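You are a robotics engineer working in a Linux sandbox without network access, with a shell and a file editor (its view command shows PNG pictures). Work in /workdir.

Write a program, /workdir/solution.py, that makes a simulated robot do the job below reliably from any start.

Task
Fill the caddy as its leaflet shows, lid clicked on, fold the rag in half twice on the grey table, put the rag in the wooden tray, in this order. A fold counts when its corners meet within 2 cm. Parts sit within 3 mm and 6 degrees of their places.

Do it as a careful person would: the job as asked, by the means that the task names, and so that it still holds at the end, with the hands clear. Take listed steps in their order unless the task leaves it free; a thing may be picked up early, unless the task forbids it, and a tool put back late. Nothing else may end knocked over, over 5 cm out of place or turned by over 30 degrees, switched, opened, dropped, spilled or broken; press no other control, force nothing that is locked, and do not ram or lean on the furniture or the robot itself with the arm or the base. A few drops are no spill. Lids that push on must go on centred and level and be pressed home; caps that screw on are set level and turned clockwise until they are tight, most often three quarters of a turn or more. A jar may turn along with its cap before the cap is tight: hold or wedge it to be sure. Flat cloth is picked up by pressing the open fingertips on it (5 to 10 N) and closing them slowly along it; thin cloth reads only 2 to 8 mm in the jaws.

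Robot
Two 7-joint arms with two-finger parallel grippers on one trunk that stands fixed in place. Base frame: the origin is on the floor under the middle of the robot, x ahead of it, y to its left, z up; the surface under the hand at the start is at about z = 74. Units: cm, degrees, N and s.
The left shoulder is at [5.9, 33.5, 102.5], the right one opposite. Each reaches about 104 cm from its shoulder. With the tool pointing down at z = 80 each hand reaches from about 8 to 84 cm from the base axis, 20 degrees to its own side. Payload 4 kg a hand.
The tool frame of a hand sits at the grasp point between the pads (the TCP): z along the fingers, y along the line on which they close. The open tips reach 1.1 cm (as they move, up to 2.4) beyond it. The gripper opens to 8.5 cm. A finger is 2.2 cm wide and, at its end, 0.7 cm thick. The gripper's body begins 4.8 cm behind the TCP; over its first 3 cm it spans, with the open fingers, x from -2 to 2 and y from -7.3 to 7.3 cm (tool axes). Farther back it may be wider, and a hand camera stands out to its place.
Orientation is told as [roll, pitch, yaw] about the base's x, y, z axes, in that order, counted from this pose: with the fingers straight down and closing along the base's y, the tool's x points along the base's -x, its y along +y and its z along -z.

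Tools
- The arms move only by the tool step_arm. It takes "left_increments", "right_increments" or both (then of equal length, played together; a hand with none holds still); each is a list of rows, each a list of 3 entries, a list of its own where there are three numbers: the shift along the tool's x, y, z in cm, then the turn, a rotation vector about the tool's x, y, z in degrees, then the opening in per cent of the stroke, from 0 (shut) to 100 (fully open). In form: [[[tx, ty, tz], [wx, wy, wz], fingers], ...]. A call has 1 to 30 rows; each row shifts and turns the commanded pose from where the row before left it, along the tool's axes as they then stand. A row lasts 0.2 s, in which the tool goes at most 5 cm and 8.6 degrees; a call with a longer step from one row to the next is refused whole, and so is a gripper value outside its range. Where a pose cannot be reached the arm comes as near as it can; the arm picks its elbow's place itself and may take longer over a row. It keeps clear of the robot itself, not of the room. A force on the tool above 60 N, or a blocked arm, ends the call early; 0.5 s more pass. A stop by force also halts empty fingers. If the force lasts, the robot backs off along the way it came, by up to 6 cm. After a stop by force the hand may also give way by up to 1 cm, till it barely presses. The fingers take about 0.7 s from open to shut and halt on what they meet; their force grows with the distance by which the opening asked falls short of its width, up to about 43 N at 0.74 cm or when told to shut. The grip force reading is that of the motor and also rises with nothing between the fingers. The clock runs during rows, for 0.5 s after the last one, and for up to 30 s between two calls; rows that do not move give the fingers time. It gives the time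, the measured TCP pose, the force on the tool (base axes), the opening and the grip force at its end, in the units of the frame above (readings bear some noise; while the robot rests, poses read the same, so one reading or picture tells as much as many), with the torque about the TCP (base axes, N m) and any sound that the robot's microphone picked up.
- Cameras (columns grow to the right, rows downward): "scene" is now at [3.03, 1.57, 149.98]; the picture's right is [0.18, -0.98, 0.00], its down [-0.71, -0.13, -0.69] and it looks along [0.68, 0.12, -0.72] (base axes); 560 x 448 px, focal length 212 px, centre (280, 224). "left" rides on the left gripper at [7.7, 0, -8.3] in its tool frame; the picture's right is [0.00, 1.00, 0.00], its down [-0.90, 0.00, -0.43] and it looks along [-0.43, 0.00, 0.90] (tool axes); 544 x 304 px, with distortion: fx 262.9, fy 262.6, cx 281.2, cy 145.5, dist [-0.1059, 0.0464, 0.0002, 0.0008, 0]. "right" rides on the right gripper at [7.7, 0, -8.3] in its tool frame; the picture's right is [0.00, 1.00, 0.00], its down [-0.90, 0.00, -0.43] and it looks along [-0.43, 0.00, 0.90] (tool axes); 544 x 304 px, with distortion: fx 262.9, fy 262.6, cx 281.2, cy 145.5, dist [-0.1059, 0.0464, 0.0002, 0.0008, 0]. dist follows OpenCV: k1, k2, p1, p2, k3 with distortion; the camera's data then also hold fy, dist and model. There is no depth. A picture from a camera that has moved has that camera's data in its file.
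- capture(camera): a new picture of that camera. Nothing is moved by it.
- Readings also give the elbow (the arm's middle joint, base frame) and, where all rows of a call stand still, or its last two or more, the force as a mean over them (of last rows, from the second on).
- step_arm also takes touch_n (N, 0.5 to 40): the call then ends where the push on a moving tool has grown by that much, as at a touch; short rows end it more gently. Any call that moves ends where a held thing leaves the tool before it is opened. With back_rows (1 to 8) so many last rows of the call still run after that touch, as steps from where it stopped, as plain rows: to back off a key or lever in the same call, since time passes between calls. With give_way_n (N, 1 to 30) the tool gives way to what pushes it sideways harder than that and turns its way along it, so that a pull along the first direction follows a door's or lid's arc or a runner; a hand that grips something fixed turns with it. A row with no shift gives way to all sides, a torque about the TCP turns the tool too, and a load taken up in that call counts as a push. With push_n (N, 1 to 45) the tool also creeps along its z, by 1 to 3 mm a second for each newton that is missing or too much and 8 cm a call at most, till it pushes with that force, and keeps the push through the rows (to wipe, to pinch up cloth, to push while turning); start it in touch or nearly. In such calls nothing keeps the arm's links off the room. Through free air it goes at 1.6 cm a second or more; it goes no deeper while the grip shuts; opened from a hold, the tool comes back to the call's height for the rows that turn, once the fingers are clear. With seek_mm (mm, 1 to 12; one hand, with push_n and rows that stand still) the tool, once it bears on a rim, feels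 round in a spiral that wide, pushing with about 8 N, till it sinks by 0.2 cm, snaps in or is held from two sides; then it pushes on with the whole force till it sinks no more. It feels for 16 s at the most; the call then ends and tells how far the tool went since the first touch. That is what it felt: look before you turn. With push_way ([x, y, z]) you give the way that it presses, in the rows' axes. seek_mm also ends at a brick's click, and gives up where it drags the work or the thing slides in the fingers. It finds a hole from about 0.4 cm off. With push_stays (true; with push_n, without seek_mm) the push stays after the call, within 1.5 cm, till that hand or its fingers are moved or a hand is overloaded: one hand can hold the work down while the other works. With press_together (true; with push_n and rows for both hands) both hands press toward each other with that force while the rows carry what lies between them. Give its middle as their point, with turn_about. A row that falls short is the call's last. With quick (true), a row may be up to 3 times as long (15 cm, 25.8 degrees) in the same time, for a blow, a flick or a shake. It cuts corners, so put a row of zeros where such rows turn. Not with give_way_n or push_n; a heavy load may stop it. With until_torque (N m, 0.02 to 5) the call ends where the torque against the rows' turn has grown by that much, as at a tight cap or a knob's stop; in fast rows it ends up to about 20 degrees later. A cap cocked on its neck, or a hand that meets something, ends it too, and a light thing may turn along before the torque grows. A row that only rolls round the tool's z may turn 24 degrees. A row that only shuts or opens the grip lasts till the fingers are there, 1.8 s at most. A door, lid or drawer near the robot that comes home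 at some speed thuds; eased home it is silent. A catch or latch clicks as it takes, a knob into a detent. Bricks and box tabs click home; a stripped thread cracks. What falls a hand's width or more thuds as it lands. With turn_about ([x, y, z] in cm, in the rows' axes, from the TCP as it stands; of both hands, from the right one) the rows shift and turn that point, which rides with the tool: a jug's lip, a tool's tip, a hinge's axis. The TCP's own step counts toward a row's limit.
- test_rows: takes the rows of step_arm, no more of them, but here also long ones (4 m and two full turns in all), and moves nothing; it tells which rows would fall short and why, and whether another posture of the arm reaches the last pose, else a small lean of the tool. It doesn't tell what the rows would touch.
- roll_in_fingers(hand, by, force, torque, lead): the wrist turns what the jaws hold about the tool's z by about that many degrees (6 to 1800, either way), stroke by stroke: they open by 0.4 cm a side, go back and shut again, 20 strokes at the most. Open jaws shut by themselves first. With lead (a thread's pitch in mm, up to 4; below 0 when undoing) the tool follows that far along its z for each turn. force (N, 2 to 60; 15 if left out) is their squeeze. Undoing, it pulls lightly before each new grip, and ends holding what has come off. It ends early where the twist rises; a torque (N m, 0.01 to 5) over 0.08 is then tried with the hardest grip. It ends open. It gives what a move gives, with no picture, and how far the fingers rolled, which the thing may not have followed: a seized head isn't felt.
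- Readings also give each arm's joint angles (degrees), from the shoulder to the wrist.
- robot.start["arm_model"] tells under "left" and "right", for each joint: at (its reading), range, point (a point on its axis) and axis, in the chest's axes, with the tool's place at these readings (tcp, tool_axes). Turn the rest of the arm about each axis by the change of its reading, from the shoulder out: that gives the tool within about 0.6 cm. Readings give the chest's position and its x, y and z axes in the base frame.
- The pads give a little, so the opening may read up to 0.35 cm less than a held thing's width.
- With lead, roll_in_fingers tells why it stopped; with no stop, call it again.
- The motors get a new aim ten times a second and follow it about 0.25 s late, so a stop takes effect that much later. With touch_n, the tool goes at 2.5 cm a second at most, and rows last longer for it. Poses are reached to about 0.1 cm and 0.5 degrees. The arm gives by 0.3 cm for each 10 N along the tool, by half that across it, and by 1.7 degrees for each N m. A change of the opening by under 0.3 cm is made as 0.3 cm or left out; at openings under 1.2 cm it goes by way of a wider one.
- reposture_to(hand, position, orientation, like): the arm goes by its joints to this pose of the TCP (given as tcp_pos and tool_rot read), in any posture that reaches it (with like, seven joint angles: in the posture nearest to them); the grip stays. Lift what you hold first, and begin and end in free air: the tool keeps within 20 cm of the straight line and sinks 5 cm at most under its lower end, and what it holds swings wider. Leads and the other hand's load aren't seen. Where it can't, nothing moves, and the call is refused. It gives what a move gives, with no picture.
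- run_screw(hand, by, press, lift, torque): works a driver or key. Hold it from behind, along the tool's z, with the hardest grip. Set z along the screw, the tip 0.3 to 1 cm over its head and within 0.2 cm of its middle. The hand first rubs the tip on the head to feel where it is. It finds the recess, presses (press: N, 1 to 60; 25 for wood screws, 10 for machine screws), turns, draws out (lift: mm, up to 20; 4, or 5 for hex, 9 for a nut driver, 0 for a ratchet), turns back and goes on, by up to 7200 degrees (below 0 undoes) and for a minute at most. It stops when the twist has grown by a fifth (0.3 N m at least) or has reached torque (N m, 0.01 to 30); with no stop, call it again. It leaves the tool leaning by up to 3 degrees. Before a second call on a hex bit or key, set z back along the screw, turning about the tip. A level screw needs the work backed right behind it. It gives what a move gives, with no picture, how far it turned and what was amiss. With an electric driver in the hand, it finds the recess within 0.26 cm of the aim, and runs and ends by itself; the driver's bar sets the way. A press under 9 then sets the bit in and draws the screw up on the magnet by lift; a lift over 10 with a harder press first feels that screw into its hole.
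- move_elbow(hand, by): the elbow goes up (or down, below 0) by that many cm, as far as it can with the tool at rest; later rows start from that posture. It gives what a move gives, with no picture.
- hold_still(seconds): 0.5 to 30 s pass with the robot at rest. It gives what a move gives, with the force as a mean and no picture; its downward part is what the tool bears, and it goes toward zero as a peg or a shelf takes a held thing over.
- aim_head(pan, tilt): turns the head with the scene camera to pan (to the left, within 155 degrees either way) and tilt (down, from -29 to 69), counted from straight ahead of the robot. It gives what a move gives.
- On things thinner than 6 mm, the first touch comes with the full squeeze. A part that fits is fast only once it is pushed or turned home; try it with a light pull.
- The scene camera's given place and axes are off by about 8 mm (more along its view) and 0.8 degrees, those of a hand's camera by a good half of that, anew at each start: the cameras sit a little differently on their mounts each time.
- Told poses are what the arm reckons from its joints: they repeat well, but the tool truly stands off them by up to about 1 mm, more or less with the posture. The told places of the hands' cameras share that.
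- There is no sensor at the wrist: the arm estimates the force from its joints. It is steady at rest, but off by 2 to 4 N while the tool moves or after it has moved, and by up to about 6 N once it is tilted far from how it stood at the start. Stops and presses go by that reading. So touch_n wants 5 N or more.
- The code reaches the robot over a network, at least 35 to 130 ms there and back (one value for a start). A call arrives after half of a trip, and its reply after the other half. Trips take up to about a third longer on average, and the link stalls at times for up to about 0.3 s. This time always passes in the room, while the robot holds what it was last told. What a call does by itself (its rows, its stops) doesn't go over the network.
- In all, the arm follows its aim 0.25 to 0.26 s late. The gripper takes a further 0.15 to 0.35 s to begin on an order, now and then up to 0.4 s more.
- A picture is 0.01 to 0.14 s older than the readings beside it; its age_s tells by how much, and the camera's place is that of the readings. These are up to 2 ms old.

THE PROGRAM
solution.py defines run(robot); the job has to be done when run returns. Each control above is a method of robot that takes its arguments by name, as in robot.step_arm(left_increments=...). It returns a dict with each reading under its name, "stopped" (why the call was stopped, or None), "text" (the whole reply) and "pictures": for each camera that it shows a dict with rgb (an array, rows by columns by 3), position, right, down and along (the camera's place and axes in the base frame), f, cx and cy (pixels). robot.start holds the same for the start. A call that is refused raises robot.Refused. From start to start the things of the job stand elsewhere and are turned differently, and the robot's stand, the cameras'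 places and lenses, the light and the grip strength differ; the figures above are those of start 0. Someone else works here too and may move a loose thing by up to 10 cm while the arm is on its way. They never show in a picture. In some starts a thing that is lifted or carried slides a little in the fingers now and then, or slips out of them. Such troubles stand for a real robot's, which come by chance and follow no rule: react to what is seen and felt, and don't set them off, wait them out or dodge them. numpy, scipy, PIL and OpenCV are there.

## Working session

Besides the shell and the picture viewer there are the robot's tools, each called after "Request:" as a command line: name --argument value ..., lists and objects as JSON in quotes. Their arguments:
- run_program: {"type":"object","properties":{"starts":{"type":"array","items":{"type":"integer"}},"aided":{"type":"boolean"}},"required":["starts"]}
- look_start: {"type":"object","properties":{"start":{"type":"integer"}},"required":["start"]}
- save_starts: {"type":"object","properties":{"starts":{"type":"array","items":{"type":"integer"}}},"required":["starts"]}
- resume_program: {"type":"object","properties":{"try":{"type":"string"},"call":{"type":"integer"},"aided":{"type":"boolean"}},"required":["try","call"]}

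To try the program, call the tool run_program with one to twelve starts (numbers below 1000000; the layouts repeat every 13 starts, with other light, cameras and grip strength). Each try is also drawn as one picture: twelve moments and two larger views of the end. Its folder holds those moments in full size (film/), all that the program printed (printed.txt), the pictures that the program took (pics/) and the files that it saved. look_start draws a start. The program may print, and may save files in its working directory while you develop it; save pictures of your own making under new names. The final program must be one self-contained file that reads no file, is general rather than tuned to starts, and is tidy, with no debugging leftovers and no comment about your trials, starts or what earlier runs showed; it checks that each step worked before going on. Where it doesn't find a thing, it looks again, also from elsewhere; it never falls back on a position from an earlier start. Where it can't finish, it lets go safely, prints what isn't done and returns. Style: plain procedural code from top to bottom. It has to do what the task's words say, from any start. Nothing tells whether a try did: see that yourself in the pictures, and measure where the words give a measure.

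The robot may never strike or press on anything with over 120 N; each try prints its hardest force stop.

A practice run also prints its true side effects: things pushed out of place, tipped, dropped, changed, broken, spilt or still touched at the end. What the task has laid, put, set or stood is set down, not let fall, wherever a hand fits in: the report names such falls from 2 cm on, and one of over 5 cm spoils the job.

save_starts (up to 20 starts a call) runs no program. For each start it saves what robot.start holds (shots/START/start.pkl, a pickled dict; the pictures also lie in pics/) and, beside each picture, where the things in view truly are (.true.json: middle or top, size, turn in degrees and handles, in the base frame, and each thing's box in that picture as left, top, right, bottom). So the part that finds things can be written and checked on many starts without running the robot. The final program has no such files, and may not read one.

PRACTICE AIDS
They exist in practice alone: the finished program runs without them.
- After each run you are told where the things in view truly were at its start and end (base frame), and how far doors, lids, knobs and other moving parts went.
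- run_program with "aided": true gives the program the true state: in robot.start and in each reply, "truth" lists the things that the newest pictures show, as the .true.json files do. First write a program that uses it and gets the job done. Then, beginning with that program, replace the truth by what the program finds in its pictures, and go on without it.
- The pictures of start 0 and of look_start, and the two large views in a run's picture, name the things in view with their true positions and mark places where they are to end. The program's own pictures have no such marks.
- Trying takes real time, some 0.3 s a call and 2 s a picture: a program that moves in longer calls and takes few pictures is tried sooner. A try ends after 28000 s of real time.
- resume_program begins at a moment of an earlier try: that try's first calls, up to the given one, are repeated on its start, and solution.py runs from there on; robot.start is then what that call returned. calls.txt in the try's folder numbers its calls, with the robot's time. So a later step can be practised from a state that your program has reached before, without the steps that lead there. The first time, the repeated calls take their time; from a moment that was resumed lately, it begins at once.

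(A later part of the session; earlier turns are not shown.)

```bash
cd /workdir && ls && wc -l src/*.py && cat build.py && cat src/a_head.py src/b_motion.py
```

```text
build.py
cad1.py
cl2.py
cl3.py
cl4.py
cl5.py
cl6.py
cl7.py
cl8.py
cl9.py
cloth.py
col.py
ed.py
fix029.pkl
g10.py
g11.py
g12.py
g13.py
g14.py
g15.py
g16.py
g17.py
g18.py
g19.py
g2.py
g20.py
g21.py
g22.py
g23.py
g3.py
g4.py
g5.py
g6.py
g7.py
g8.py
g9.py
geo.py
grid.py
kin.py
lc.sh
lg.sh
lib0.py
lib1.py
lib2.py
main.py
mock.py
mock2.py
mont.py
pics
pm.py
rel.py
runs
shots
sm.py
solution.py
src
start0
t1.py
t2.py
t3.py
v
vis0.py
x1.py
x2.py
x3.py
   47 src/a_head.py
  117 src/b_motion.py
  197 src/c_camera.py
  196 src/d_find.py
  400 src/e_caddy.py
  334 src/f_rag.py
   53 src/y_debug.py
   24 src/z_run.py
 1368 total
import sys,glob,re
final='final' in sys.argv
fs=[f for f in sorted(glob.glob('/workdir/src/*.py')) if not(final and 'debug' in f)]
s=''.join(open(f).read() for f in fs)
if final: s=''.join(l for l in s.splitlines(True) if not l.rstrip().endswith('#dbg'))
else:
    for a in sys.argv[1:]: s+='\n'+open(a).read()
    s+='''
_run=run
def run(robot):
    import traceback
    try: _run(robot)
    except Exception as e:
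        note('!! CRASH',traceback.format_exc().replace('\\n',' | ')[-700:]);builtins.print('CRASH',repr(e)[:100])
def print(*a): note('= PRINT',*a)
'''
open('/workdir/solution.py','w').write(s.rstrip()+'\n');print(len(s.splitlines()),'lines')
"""Fill the paste caddy, fold the rag in half twice and lay it in the wooden tray.

The right hand's camera measures the things by fitting their outlines to its pictures.
Lengths are in cm and angles in degrees, in the robot's base frame.
"""
import cv2
import numpy as np
from scipy.optimize import least_squares
from scipy.spatial.transform import Rotation

X, Y, Z = np.eye(3)
HANDS = ('left', 'right')
TABLE = 74.0
SHOULDER = {'left': np.array([5.9, 33.5, 102.5]), 'right': np.array([5.9, -33.5, 102.5])}
WRIST = 30.9                            # from the TCP back to the wrist's centre
STROKE = 8.52                           # the jaws' widest opening
SHUT_TIPS = np.array([0, 0, 2.42])      # the shut fingertips, in tool axes
CAMERA = np.array([7.7, 0, -8.3])       # a hand's camera, in tool axes

state = {}


class Trouble(Exception):
    """A step cannot be finished."""


def about(axis, angle):
    return Rotation.from_rotvec(np.asarray(axis, float) * np.radians(angle)).as_matrix()


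def unit(v):
    return v / np.linalg.norm(v)


def flat(p):
    """The point on the table under p."""
    return np.array([p[0], p[1], TABLE])


def bearing(v):
    return np.degrees(np.arctan2(v[1], v[0]))


def wrap(angle):
    return (angle + 180) % 360 - 180


# ---------------------------------------------------------------- moving the arms

def pointing(yaw, pitch=0.0):
    """Tool axes with the fingers down; a pitch above 0 points them toward the camera's side."""
    return about(Z, yaw) @ about(Y, pitch) @ np.diag([-1.0, 1, -1])


def tool(hand):
    """The TCP's place and axes."""
    turn = Rotation.from_euler('xyz', state['reply'][hand + '_tool_rot'], degrees=True)
    return np.array(state['reply'][hand + '_tcp_pos'], float), turn.as_matrix() @ pointing(0)


def width(hand):
    return state['reply'][hand + '_width']


def tip_length(opening):
    """How far the fingertips reach beyond the TCP at that opening."""
    return np.interp(opening, [0, 1.73, 3.44, 5.12, 6.84, STROKE], [2.42, 2.44, 2.33, 2.08, 1.68, 1.09])


def easy_yaw(hand, position):
    """The yaw that leaves the wrist's last joint in the middle of its range."""
    return 180 + bearing(position - SHOULDER[hand])


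def attitude(hand, position, axes):
    """The tool's lean, as a rotation vector, and its yaw, counted within the wrist's range."""
    lean = np.degrees(np.cross(-Z, axes[:, 2]) / np.sinc(np.arccos(np.clip(-axes[2, 2], -1, 1)) / np.pi))
    yaw, middle = bearing(about(lean, -1) @ axes[:, 1]) - 90, easy_yaw(hand, position)
    return np.r_[lean, middle + wrap(yaw - middle)]


def stretch(hand, position, axes):
    """The distance from the shoulder to the wrist's centre."""
    return np.linalg.norm(position - WRIST * axes[:, 2] - SHOULDER[hand])


def within_reach(hand, point, axes, offset=SHUT_TIPS):
    """The tool pose that has a point at this offset, leaned about that point as far as the arm needs."""
    for _ in range(120):
        length = stretch(hand, point - axes @ offset, axes)
        if 25.5 <= length <= 69:
            break
        to_point = axes @ (offset + WRIST * Z)
        axes = about(unit(np.cross(to_point, point - SHOULDER[hand])), 0.5 if length > 69 else -0.5) @ axes
    return point - axes @ offset, axes


def percent(opening):
    return float(np.clip(opening / STROKE * 100, 0, 100))


def play(rows, **options):
    """Plays each hand's rows; tells whether a touch, where one was asked for, ended them."""
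    for first in range(0, len(next(iter(rows.values()))), 30):
        batch = {hand + '_increments': rows[hand][first:first + 30] for hand in rows}
        reply = state['reply'] = state['robot'].step_arm(**batch, **options)
        state['snapped'] = state['snapped'] or 'heard: snap' in reply['text']
        note_call(rows, options)  #dbg
        if reply['stopped'] and {'touch_n', 'seek_mm'} & set(options) and 'left the tool' not in reply['stopped']:
            return True
        if reply['stopped'] or 'out of reach' in reply['text']:
            raise Trouble(reply['stopped'] or 'a pose is out of reach')
    return False


def move(paths, step=4.5, **options):
    """Leads each hand through its list of (position, axes, opening), the hands in step."""
    rows = {hand: [] for hand in paths}
    now = {hand: tool(hand) for hand in paths}
    for goals in zip(*paths.values()):
        legs = [[np.r_[p[0], attitude(hand, *p[:2])] for p in (now[hand], goal)] for hand, goal in zip(paths, goals)]
        count = 1 + int(max(max(np.linalg.norm((b - a)[:3]) / step,
                                (np.linalg.norm((b - a)[3:6]) + abs(b[6] - a[6])) / 8.4) for a, b in legs))
        for hand, goal, leg in zip(paths, goals, legs):
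            state['opening'][hand] = goal[2]
            for between in np.linspace(*leg, count + 1)[1:]:
                position, axes = now[hand]
                now[hand] = between[:3], about(between[3:6], 1) @ pointing(between[6])
                turn = Rotation.from_matrix(axes.T @ now[hand][1]).as_rotvec(degrees=True)
                rows[hand].append([(axes.T @ (now[hand][0] - position)).tolist(), turn.tolist(), percent(goal[2])])
    return play(rows, **options)


def shift(hand, by, step=4.5, **options):
    """Moves a hand in a straight line, with its axes and its opening kept."""
    position, axes = tool(hand)
    return move({hand: [(position + by, axes, state['opening'][hand])]}, step, **options)


def jaws(hands, openings, **options):
    """Takes the jaws through these openings, one a row, with the hands at rest."""
    state['opening'].update({hand: openings[-1] for hand in hands})
    play({hand: [[[0, 0, 0], [0, 0, 0], percent(opening)] for opening in openings] for hand in hands}, **options)


def unwind(hand, position, yaw=180):
    """Takes an arm by its joints to a plain posture: elbow up, fingers down."""
    side = 1 if hand == 'left' else -1
    swing, twist = -side * bearing(position - SHOULDER[hand]), side * (easy_yaw(hand, position) - yaw)
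    state['reply'] = state['robot'].reposture_to(
        hand=hand, position=[float(p) for p in position], orientation=[0, 0, float(wrap(yaw))],
        like=[float(swing), 15, 0, 100, 0, 65, float(np.clip(twist, -170, 170))])
    if state['reply']['stopped']:
        raise Trouble(state['reply']['stopped'])


def travel(position, axes, opening=None):
    """Takes the right hand to a pose by a way that passes over the low things."""
    opening = state['opening']['right'] if opening is None else opening
    here, axes_here = tool('right')
    rise = [(here + Z * (TABLE + 12 - here[2]), axes_here, state['opening']['right'])] if here[2] < TABLE + 12 else []
    move({'right': rise + [(position, axes, opening)]})
```

```bash
cd /workdir && cat src/c_camera.py src/d_find.py
```

```text
# ---------------------------------------------------------------- pictures

CELL = 0.2      # the spacing of the grid on which pictures are redrawn from above


def neutral(rgb):
    """The tint that a camera gives to grey: the commonest one among the bright, pale pixels."""
    pixels = rgb.reshape(-1, 3).astype(float)
    pixels = pixels[(pixels.min(1) > 70) & (pixels.max(1) < 250)]
    tint = np.log(pixels[:, [0, 2]] / pixels[:, [1]])
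    counts, bins, _ = np.histogram2d(*tint.T, bins=35, range=[[-0.35, 0.35]] * 2)
    peak = np.unravel_index(cv2.GaussianBlur(counts, (0, 0), 1).argmax(), counts.shape)
    red, blue = np.median(tint[np.abs(tint - bins[list(peak)] - 0.01).max(1) < 0.06], axis=0)
    return np.exp([red, 0, blue])


def develop(picture, camera):
    """A picture with its colours balanced and its camera's data as arrays."""
    if camera not in state['tint']:
        state['tint'][camera] = neutral(picture['rgb'])
    rgb = cv2.GaussianBlur((picture['rgb'] / state['tint'][camera]).astype(np.float32), (0, 0), 0.6)
    return {
        'camera': camera,
        'rgb': rgb,
        'position': np.array(picture['position'], float),
        'axes': np.array([picture['right'], picture['down'], picture['along']], float),
        'lens': np.array([[picture['f'], 0, picture['cx']],
                          [0, picture.get('fy', picture['f']), picture['cy']], [0, 0, 1]]),
        'dist': np.array(picture.get('dist', np.zeros(5)), float),
    }


def capture(camera):
    """A picture taken with the robot at rest."""
    state['reply'] = state['robot'].hold_still(seconds=0.5)
    reply = state['robot'].capture(camera=camera)
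    note_picture(camera, reply)  #dbg
    return develop(reply['pictures'][camera], camera)


def mount(view, fix=None):
    """The camera's place and axes, corrected by its mounting error (shift, turn)."""
    fix = state['fix'][view['camera']] if fix is None else fix
    return view['position'] + fix[:3] @ view['axes'], about(fix[3:], 1) @ view['axes']


def to_pixels(view, points, fix=None):
    position, axes = mount(view, fix)
    local = (points - position) @ axes.T
    x, y = np.moveaxis(local[..., :2] / np.maximum(local[..., 2:], 0.1), -1, 0)
    k1, k2, p1, p2, k3 = view['dist']
    r = np.minimum(x * x + y * y, 3)
    gain = 1 + k1 * r + k2 * r ** 2 + k3 * r ** 3
    bent = np.stack([x * gain + 2 * p1 * x * y + p2 * (r + 2 * x * x),
                     y * gain + 2 * p2 * x * y + p1 * (r + 2 * y * y)], -1)
    return bent * np.diag(view['lens'])[:2] + view['lens'][:2, 2]


def sample(view, pixels):
    """The colours at a grid of pixels; NaN outside the picture."""
    pixels = np.clip(pixels, -9, 9999).astype(np.float32)
    return cv2.remap(view['rgb'], pixels[..., 0], pixels[..., 1], cv2.INTER_LINEAR,
                     borderValue=(np.nan,) * 3)


def from_above(view, centre, half, height):
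    """The picture redrawn on a level grid at that height over the table, and the grid."""
    ticks = np.arange(-half, half, CELL)
    grid = np.stack(np.meshgrid(centre[0] + ticks, centre[1] + ticks, [TABLE + height]), -1)[:, :, 0]
    return sample(view, to_pixels(view, grid)), grid


def is_colour(rgb, name):
    """Which of these colours belong to a named kind, by their tint; warm and white are judged against the table."""
    lifted = np.maximum(rgb, 0) + 10
    red, blue = np.log(lifted[..., 0] / lifted[..., 1]), np.log(lifted[..., 2] / lifted[..., 1])
    if name == 'wood':
        return (red > 0.14) & (red < 0.55) & (blue < -0.17)
    if name == 'beech':
        return (red > 0.02) & (red < 0.55) & (blue < -0.12)
    if name == 'red':
        return (red > 0.2) & (blue > -0.03 - 0.3 * red)
    if name == 'orange':
        return (red > 0.2) & (red - blue > 0.7) & (blue < -0.3) & (rgb[..., 0] > 130 - 100 * (red - blue > 1.1))
    if name == 'green':
        return (red < -0.2) & (blue < 0.03)
    if name == 'blue':
        return (blue > 0.13) & (blue - red > 0.25)
    if name == 'cream':
        return (blue < -0.1) & (red > -0.03) & (red < 0.2)
    if name == 'sponge':
        return is_colour(rgb, 'green') | is_colour(rgb, 'orange')
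    pale = (np.abs(red) < 0.17) & (blue < 0.17) & (blue > -0.45) & (rgb[..., 1] > 70)
    around = cv2.blur(np.where(pale[..., None], np.dstack([rgb[..., 0], red - blue, pale]), 0), (81, 81))
    light, warmth = np.moveaxis(around[..., :2] / (around[..., 2:] + 1e-6), -1, 0)
    if name == 'warm':
        return pale & (red - blue - warmth > 0.035)
    return pale & (rgb[..., 0] / (light + 1) + red - blue - warmth > 1.1)


# ---------------------------------------------------------------- fitting shapes to pictures

def turned(profile, x=0.0, y=0.0):
    """The points of a round shape, from its profile of (radius, height)."""
    angles = np.radians(np.arange(0, 360, 7.5))
    return np.array([[x + radius * np.cos(a), y + radius * np.sin(a), z] for radius, z in profile for a in angles])


def box(length, width, low, high, x=0.0, y=0.0):
    return np.array([[x + i * length / 2, y + j * width / 2, z] for i in (-1, 1) for j in (-1, 1) for z in (low, high)])


def placed(points, pose):
    """Points of a shape at a pose: x, y, z, then roll, pitch, yaw."""
    return Rotation.from_euler('xyz', pose[3:], degrees=True).apply(points) + pose[:3]


def hull_points(view, shape, pose):
    """Points on the outline of a shape's convex pieces and round its holes, each with one just ahead of it."""
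    pieces, solid = shape['pieces'] + shape.get('holes', []), len(shape['pieces'])
    corners = [to_pixels(view, placed(piece, pose)).astype(np.float32) for piece in pieces]
    hulls = [cv2.convexHull(c, clockwise=k >= solid, returnPoints=False).ravel() for k, c in enumerate(corners)]
    points, ahead = [pieces[0][0]], [pieces[0][0]]
    for k, (piece, c, hull) in enumerate(zip(pieces, corners, hulls)):
        others = [corners[m][hulls[m]] for m in range(solid) if m != k and k < solid]
        for i, j in zip(hull, np.roll(hull, -1)):
            if min(piece[i, 2], piece[j, 2]) < shape.get('shaded_below', -1):
                continue
            count = int(np.clip(np.linalg.norm(c[j] - c[i]) / 4, 1, 60))
            for t in (np.arange(count) + 0.5) / count:
                if all(cv2.pointPolygonTest(o, (c[i] + t * (c[j] - c[i])).tolist(), True) < -1 for o in others):
                    points.append(piece[i] + t * (piece[j] - piece[i]))
                    ahead.append(points[-1] + 0.01 * (piece[j] - piece[i]))
    return np.array(points), np.array(ahead)


def outline(view, shape, pose):
    """Points on a shape's outline, or on its rim if it has one, with their outward normals in the picture."""
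    if 'rim' in shape:
        points, ahead = shape['rim'][::5], np.roll(shape['rim'], -6, 0)[::5]
    else:
        points, ahead = hull_points(view, shape, pose)
    along = to_pixels(view, placed(ahead, pose)) - to_pixels(view, placed(points, pose))
    return points, along[:, ::-1] * [1, -1] / (np.linalg.norm(along, axis=1, keepdims=True) + 1e-9)


def find_edges(view, pixels, normals, contrast, reach):
    """The sharpest edge along each normal, within reach pixels; NaN where there is none.

    The contrast weighs red, green and blue so that the inside comes out higher; with None any edge counts.
    """
    steps = np.arange(-reach - 1.5, reach + 1.6, 0.5)
    rgb = sample(view, pixels[:, None] + steps[:, None] * normals[:, None])
    change = rgb[:, :-4] - rgb[:, 4:]
    strength = np.linalg.norm(change, axis=2) if contrast is None else change @ contrast
    before, middle, after, steps = strength[:, :-2], strength[:, 1:-1], strength[:, 2:], steps[3:-3]
    peaks = np.where((middle >= before) & (middle > after), middle, 0)
    rows, best = np.arange(len(pixels)), (peaks / (1 + (steps / reach) ** 2)).argmax(1)
    a, b, c = before[rows, best], middle[rows, best], after[rows, best]
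    return np.where(peaks[rows, best] > 7, steps[best] + 0.25 * (a - c) / np.minimum(a - 2 * b + c, -1e-6), np.nan)


def match(view, shape, pose, reach):
    """Pairs the outline with the edges in a picture; also gives the share of it in view that found one."""
    points, normals = outline(view, shape, pose)
    pixels = to_pixels(view, placed(points, pose))
    offset = find_edges(view, pixels, normals, shape['contrast'], reach)
    found = np.isfinite(offset)
    pairs = view, points[found], normals[found], ((pixels * normals).sum(1) + offset)[found]
    in_view = np.isfinite(sample(view, pixels[None])[0, :, 0]).sum()
    return pairs, np.sum(np.abs(offset[found]) < 1.3) / max(in_view, 0.4 * len(points))


def misses(pairs, pose, fix=None):
    view, points, normals, edges = pairs
    return (to_pixels(view, placed(points, pose), fix) * normals).sum(1) - edges


def solve(residuals, spread, scale):
    """The robust least-squares step, whose entries are expected within about spread."""
    def all_residuals(step):
        r = residuals(step * spread)
        return np.r_[r / np.sqrt(1 + (r / scale) ** 2 / 2), step]
    return least_squares(all_residuals, np.zeros(len(spread)), diff_step=1e-4, max_nfev=25).x * spread


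def fit(views, shape, pose, freedom, reaches=(12, 6, 3, 2)):
    """Moves a pose along the rows of freedom till the outline fits; gives it with the share that fits."""
    for reach in reaches:
        pairs = [match(view, shape, pose, reach)[0] for view in views]
        step = solve(lambda s: np.concatenate([misses(p, pose + s @ freedom) for p in pairs]),
                     np.ones(len(freedom)), reach / 2)
        pose = pose + step @ freedom
    return pose, np.mean([match(view, shape, pose, 2)[1] for view in views])


# ---------------------------------------------------------------- finding the things

# A shape's origin is the middle of its foot, which rests at one of its levels over the table.
# Its patch is what shows from above: colours, length, width (none if it is round) and height.
HANDLE = turned([(0.55, -7.52), (0.7, -7.05), (0.7, 1.5), (0.7, 2.5)])[:, ::-1] + 0.7 * Z
AT_FERRULE = HANDLE[:, 0] > 2
SHAPES = {
    'caddy': {'pieces': [box(19, 11, 0, 1), turned([(3.25, 1), (3.25, 2.8)], -5, 2),
                         turned([(2.8, 1), (2.8, 2.2)], 5, 2),
                         box(0.8, 3.7, 1, 2.8, -6, -3.4), box(0.8, 3.7, 1, 2.8, 3, -3.4)],
              'holes': [turned([(2.55, 2.78)], -5, 2), turned([(2.15, 2.2)], 5, 2)], 'shaded_below': 0.5,
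              'contrast': (1, 0, -1), 'levels': [0], 'patch': (['wood'], 19, 11, 1.2)},
    'jar': {'pieces': [turned([(2.08, 6)])],
            'contrast': (0, 0, -1), 'levels': [0, 1], 'patch': (['white', 'cream', 'warm'], 4.2, None, 5.6)},
    'lid': {'pieces': [turned([(2.6, 0.05), (2.6, 1.4)])],
            'contrast': (1, -1, 0), 'levels': [0, 1, 6.1], 'patch': (['red'], 5.2, None, 1)},
    'damper': {'pieces': [turned([(1.85, 3), (1.3, 3.4)])],
               'contrast': (1, -1, 0), 'levels': [0, 1], 'patch': (['orange'], 3.5, None, 3)},
    'brush': {'pieces': [HANDLE[~AT_FERRULE | (HANDLE[:, 2] > 0.69)]], 'holes': [HANDLE[AT_FERRULE & (HANDLE[:, 2] > 1)]],
              'contrast': (-1, 0, 1), 'levels': [0, 1.15, 1.9], 'patch': (['blue'], 10, 1.4, 1.8)},
    'tray': {'pieces': [box(27, 23, 0, 3)], 'shaded_below': 0.5,
             'contrast': (1, 0, -1), 'levels': [0], 'patch': (['beech'], 27, 23, 2)},
}
# The round parts as whole bodies about their middles, for when they have tipped over.
# The top is told from the foot by its tint: weights of the logs of red, green and blue, and an offset.
BODIES = {
    'jar': {'pieces': [turned([(2.4, -3), (2.5, -2.8), (2.5, 1.8)]), turned([(2.25, 1.5), (2.25, 3)])], 'half': 3.0,
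            'contrast': None, 'top tint': (0, 2, -2, -0.2), 'patch': (['white', 'warm'], 5, None)},
    'lid': {'pieces': [turned([(2.6, -0.7), (2.6, 0.7)])], 'half': 0.7,
            'contrast': (1, -1, 0), 'top tint': (0, 0, 0, 0.1), 'patch': (['red'], 4.6, None)},
    'damper': {'pieces': [turned([(2.1, -1.7), (2.1, 0.7), (1.85, 1.3), (1.3, 1.7)])], 'half': 1.7,
               'contrast': (0, 1, -1.5), 'top tint': (1, -1, 0, 0), 'patch': (['sponge'], 4, None)},
}
SLIDE, RISE, TURN = np.eye(6)[:2] * 2, np.eye(6)[2:3], np.eye(6)[5:] * 10      # ways in which a fit may move
LOOKOUTS = [(-12, -33, 270, 55), (10, -33, 270, 55), (-2, -46, 270, 50), (0, -24, 270, 45),
            (14, -33, 180, 40), (-8, -36, 180, 40), (4, -40, 270, 38)]     # from the rag: x, y; yaw, distance


def look(target, yaw, distance, pitch=0.0):
    """A picture from at least that far off, with the target in the part that the fingers leave free."""
    for more in range(0, 20, 2):
        pose = within_reach('right', target, pointing(yaw, pitch), CAMERA + (distance + more) * about(Y, -15.5) @ Z)
        if clearance(*pose, STROKE, obstacles([])) > 1.5:
            break
    travel(*pose)
    return capture('right')


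def stencil(length, breadth, yaw):
    """A filter that gives 1 on a patch of that size with none of its colour around it."""
    ticks = np.arange(-int((length / 2 + 4) / CELL), int((length / 2 + 4) / CELL) + 1) * CELL
    along, across, _ = np.moveaxis(np.stack(np.meshgrid(ticks, ticks, [0.0]), -1)[:, :, 0] @ about(Z, yaw), -1, 0)
    if breadth is None:
        beyond = np.hypot(along, across) - length / 2
    else:
        beyond = np.maximum(np.abs(along) - length / 2, np.abs(across) - breadth / 2)
    inside, around = beyond < -0.1, (beyond > 0.4) & (beyond < 1.6)
    return (inside / inside.sum() - around / around.sum()).astype(np.float32)


def spots(views, patch, centre, half):
    """The likeliest few places and yaws of a patch on which two of the pictures agree, with their scores."""
    colours, length, breadth, height = patch
    maps = [from_above(view, centre, half + length / 2, height) for view in views]
    yaws, grid, agreed = range(0, 180, 5) if breadth else [0], maps[0][1], []
    masks = [[is_colour(rgb, colour).astype(np.float32) for colour in colours] for rgb, _ in maps]
    for yaw in yaws:
        scores = [np.max([cv2.filter2D(mask, -1, stencil(length, breadth, yaw), borderType=cv2.BORDER_REPLICATE)
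                          for mask in kinds], 0) for kinds in masks]
        agreed.append(scores[0] if len(views) == 1 else np.sort([cv2.dilate(s, np.ones((3, 3))) for s in scores], 0)[-2])
    best, found = np.max(agreed, 0), []
    while best.max() > 0.3 and len(found) < 6:
        row, column = np.unravel_index(best.argmax(), best.shape)
        yaw = yaws[np.argmax([scores[row, column] for scores in agreed])]
        found.append((np.r_[flat(grid[row, column]), 0, 0, yaw], best.max()))
        best[np.linalg.norm(grid - grid[row, column], axis=2) < 0.7 * length] = 0
    return found


def right_way_round(view, name, rough):
    """A full pose from a patch: the rings tell the caddy's ends apart, the bristles those of the brush."""
    choices = [rough + [0, 0, 0, 0, 0, turn] for turn in (0, 180)]
    if name == 'caddy':
        fits = [fit([view], SHAPES[name], pose, np.vstack([SLIDE, TURN])) for pose in choices]
        return max(fits, key=lambda found: found[1])[0]
    if name == 'brush':
        choices = [np.r_[placed([2.5, 0, 1.15], pose), pose[3:]] for pose in choices]
        tuft = np.array([[[x, y, 0.7] for x in np.linspace(5, 7, 9)] for y in np.linspace(-0.4, 0.4, 5)])
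        return max(choices, key=lambda pose: is_colour(
            sample(view, to_pixels(view, tuft @ about(Z, -pose[5]) + pose[:3])), 'cream').mean())
    return rough


def settle(views, name, pose):
    """Fits a thing to the pictures, at the nearest of its levels; gives its pose and the share that fits."""
    shape, ways = SHAPES[name], SLIDE if name in BODIES else np.vstack([SLIDE, TURN])
    if len(shape['levels']) > 1:
        pose = fit(views, shape, pose, np.vstack([ways, RISE]))[0]
        pose[2] = min(TABLE + np.array(shape['levels']), key=lambda level: abs(level - 0.15 - pose[2]))
    return fit(views, shape, pose, ways, (6, 3, 2))


def search(views, name, centre, half):
    """The pose of a thing whose patch and outline both show within that square; or None."""
    best, found = 0.33, None
    for rough, score in spots(views, SHAPES[name]['patch'], centre, half):
        nearest = sorted(views, key=lambda view: np.linalg.norm(to_pixels(view, rough[:3]) - [280, 100]))[:2]
        pose, share = settle(nearest, name, right_way_round(nearest[0], name, rough))
        if score * share > best:
            best, found = score * share, pose
    if found is not None: note_fit(name, found, best, 'search')  #dbg
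    return found


def lookout_pictures(views):
    """Gives two pictures of the table's right half, then one more from a new place each time."""
    for count, (x, y, yaw, distance) in enumerate(LOOKOUTS, 1):
        if len(views) < count:
            views.append(look(state['middle'] + [x, y, 0], yaw, distance))
        if count > 1:
            yield views[:count]


def survey(names, views):
    """Finds things wherever they stand on the right half of the table."""
    missing = list(names)
    for pictures in lookout_pictures(views):
        for name in list(missing):
            pose = search(pictures, name, state['middle'] + [6, -30, 0], 40)
            if pose is not None:
                state['pose'][name] = pose
                missing.remove(name)
        if not missing:
            return
    raise Trouble('the ' + ' and the '.join(missing) + ' cannot be found')


def measure(view, name, least=0.5):
    """Renews a thing's pose from a close picture, even if it was moved; tells whether it was seen."""
    known = state['pose'][name]
    pose, share = settle([view], name, known)
    if share < 0.6:
        nearer = fit([view], SHAPES[name], known, SLIDE, (40, 25, 12))[0]
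        pose, share = max((pose, share), settle([view], name, nearer), key=lambda found: found[1])
    note_fit(name, pose, share, '')  #dbg
    if share < least:
        pose = search([view], name, known, 13)
    if pose is not None:
        state['pose'][name] = np.r_[pose[:5], known[5]] if name in BODIES else pose
    return pose is not None


def looks_like_top(views, body, pose, end):
    """Above 0 if one end of a round body has the tint of its top in the pictures that face it, below 0 if not."""
    face, way = placed(turned([(0.9, body['half'] * end)]), pose), placed(end * Z, pose) - pose[:3]
    colours = [sample(view, to_pixels(view, face)[None])[0].mean(0) for view in views
               if way @ unit(view['position'] - pose[:3]) > 0.25]
    tints = [np.r_[np.log(rgb + 10), 1] @ body['top tint'] for rgb in colours if np.isfinite(rgb).all()]
    return np.clip(np.mean(tints), -0.12, 0.12) if tints else 0


def find_tipped(views, name, near):
    """The middle of a round part that lies anyhow near that place, and the way its top points; or None."""
    body, freedom = BODIES[name], np.vstack([SLIDE, RISE, np.eye(6)[4:] * 25])
    best, found = 0.8, None
    for height in (2.7, 4.3):
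        for rough, colours_fit in spots(views, body['patch'] + (height,), near, 13)[:2]:
            for tilt, yaw in [(180, 0)] + [(tilt, yaw) for tilt in (40, 90) for yaw in range(0, 360, 45)]:
                pose, share = fit(views, body, np.r_[rough[:2], TABLE + height, 0, tilt, yaw], freedom, (12, 8, 5, 3))
                score = share + colours_fit / 2 + sum(end * looks_like_top(views, body, pose, end) for end in (1, -1))
                if score > best and placed(body['pieces'][0], pose)[:, 2].min() > TABLE - 0.6:
                    best, found = score, (pose[:3], placed(Z, pose) - pose[:3])
    note_tipped(name, found, best)  #dbg
    return found


def calibrate(far_views):
    """Finds the right camera's mounting error by looking at the caddy from three sides."""
    shape, ways = SHAPES['caddy'], np.vstack([SLIDE, TURN])
    pose, views = state['pose']['caddy'], []
    for twist, distance in ((90, 25), (0, 21), (-90, 25)):
        views.append(look(pose[:3] + Z, easy_yaw('right', pose[:3]) + twist, distance, 15.5))
    pose, fix = right_way_round(views[0], 'caddy', pose), np.zeros(6)
    for reach in (30, 20, 12, 6, 3, 2):
        state['fix']['right'] = fix
        pairs, shares = zip(*[match(view, shape, pose, reach) for view in views + far_views])
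        step = solve(lambda s: np.concatenate([misses(p, pose + s[6:] @ ways, fix + s[:6]) for p in pairs]),
                     np.r_[[0.5] * 6, 1, 1, 1], reach / 2)
        pose, fix = pose + step[6:] @ ways, fix + step[:6]
    note('= calib', fix, np.array(shares))  #dbg
    note_fit('caddy', pose, 0, 'calib')  #dbg
    worked = min(shares[:3]) > 0.35
    state['pose']['caddy'], state['fix']['right'] = pose, fix * worked
    return worked
```

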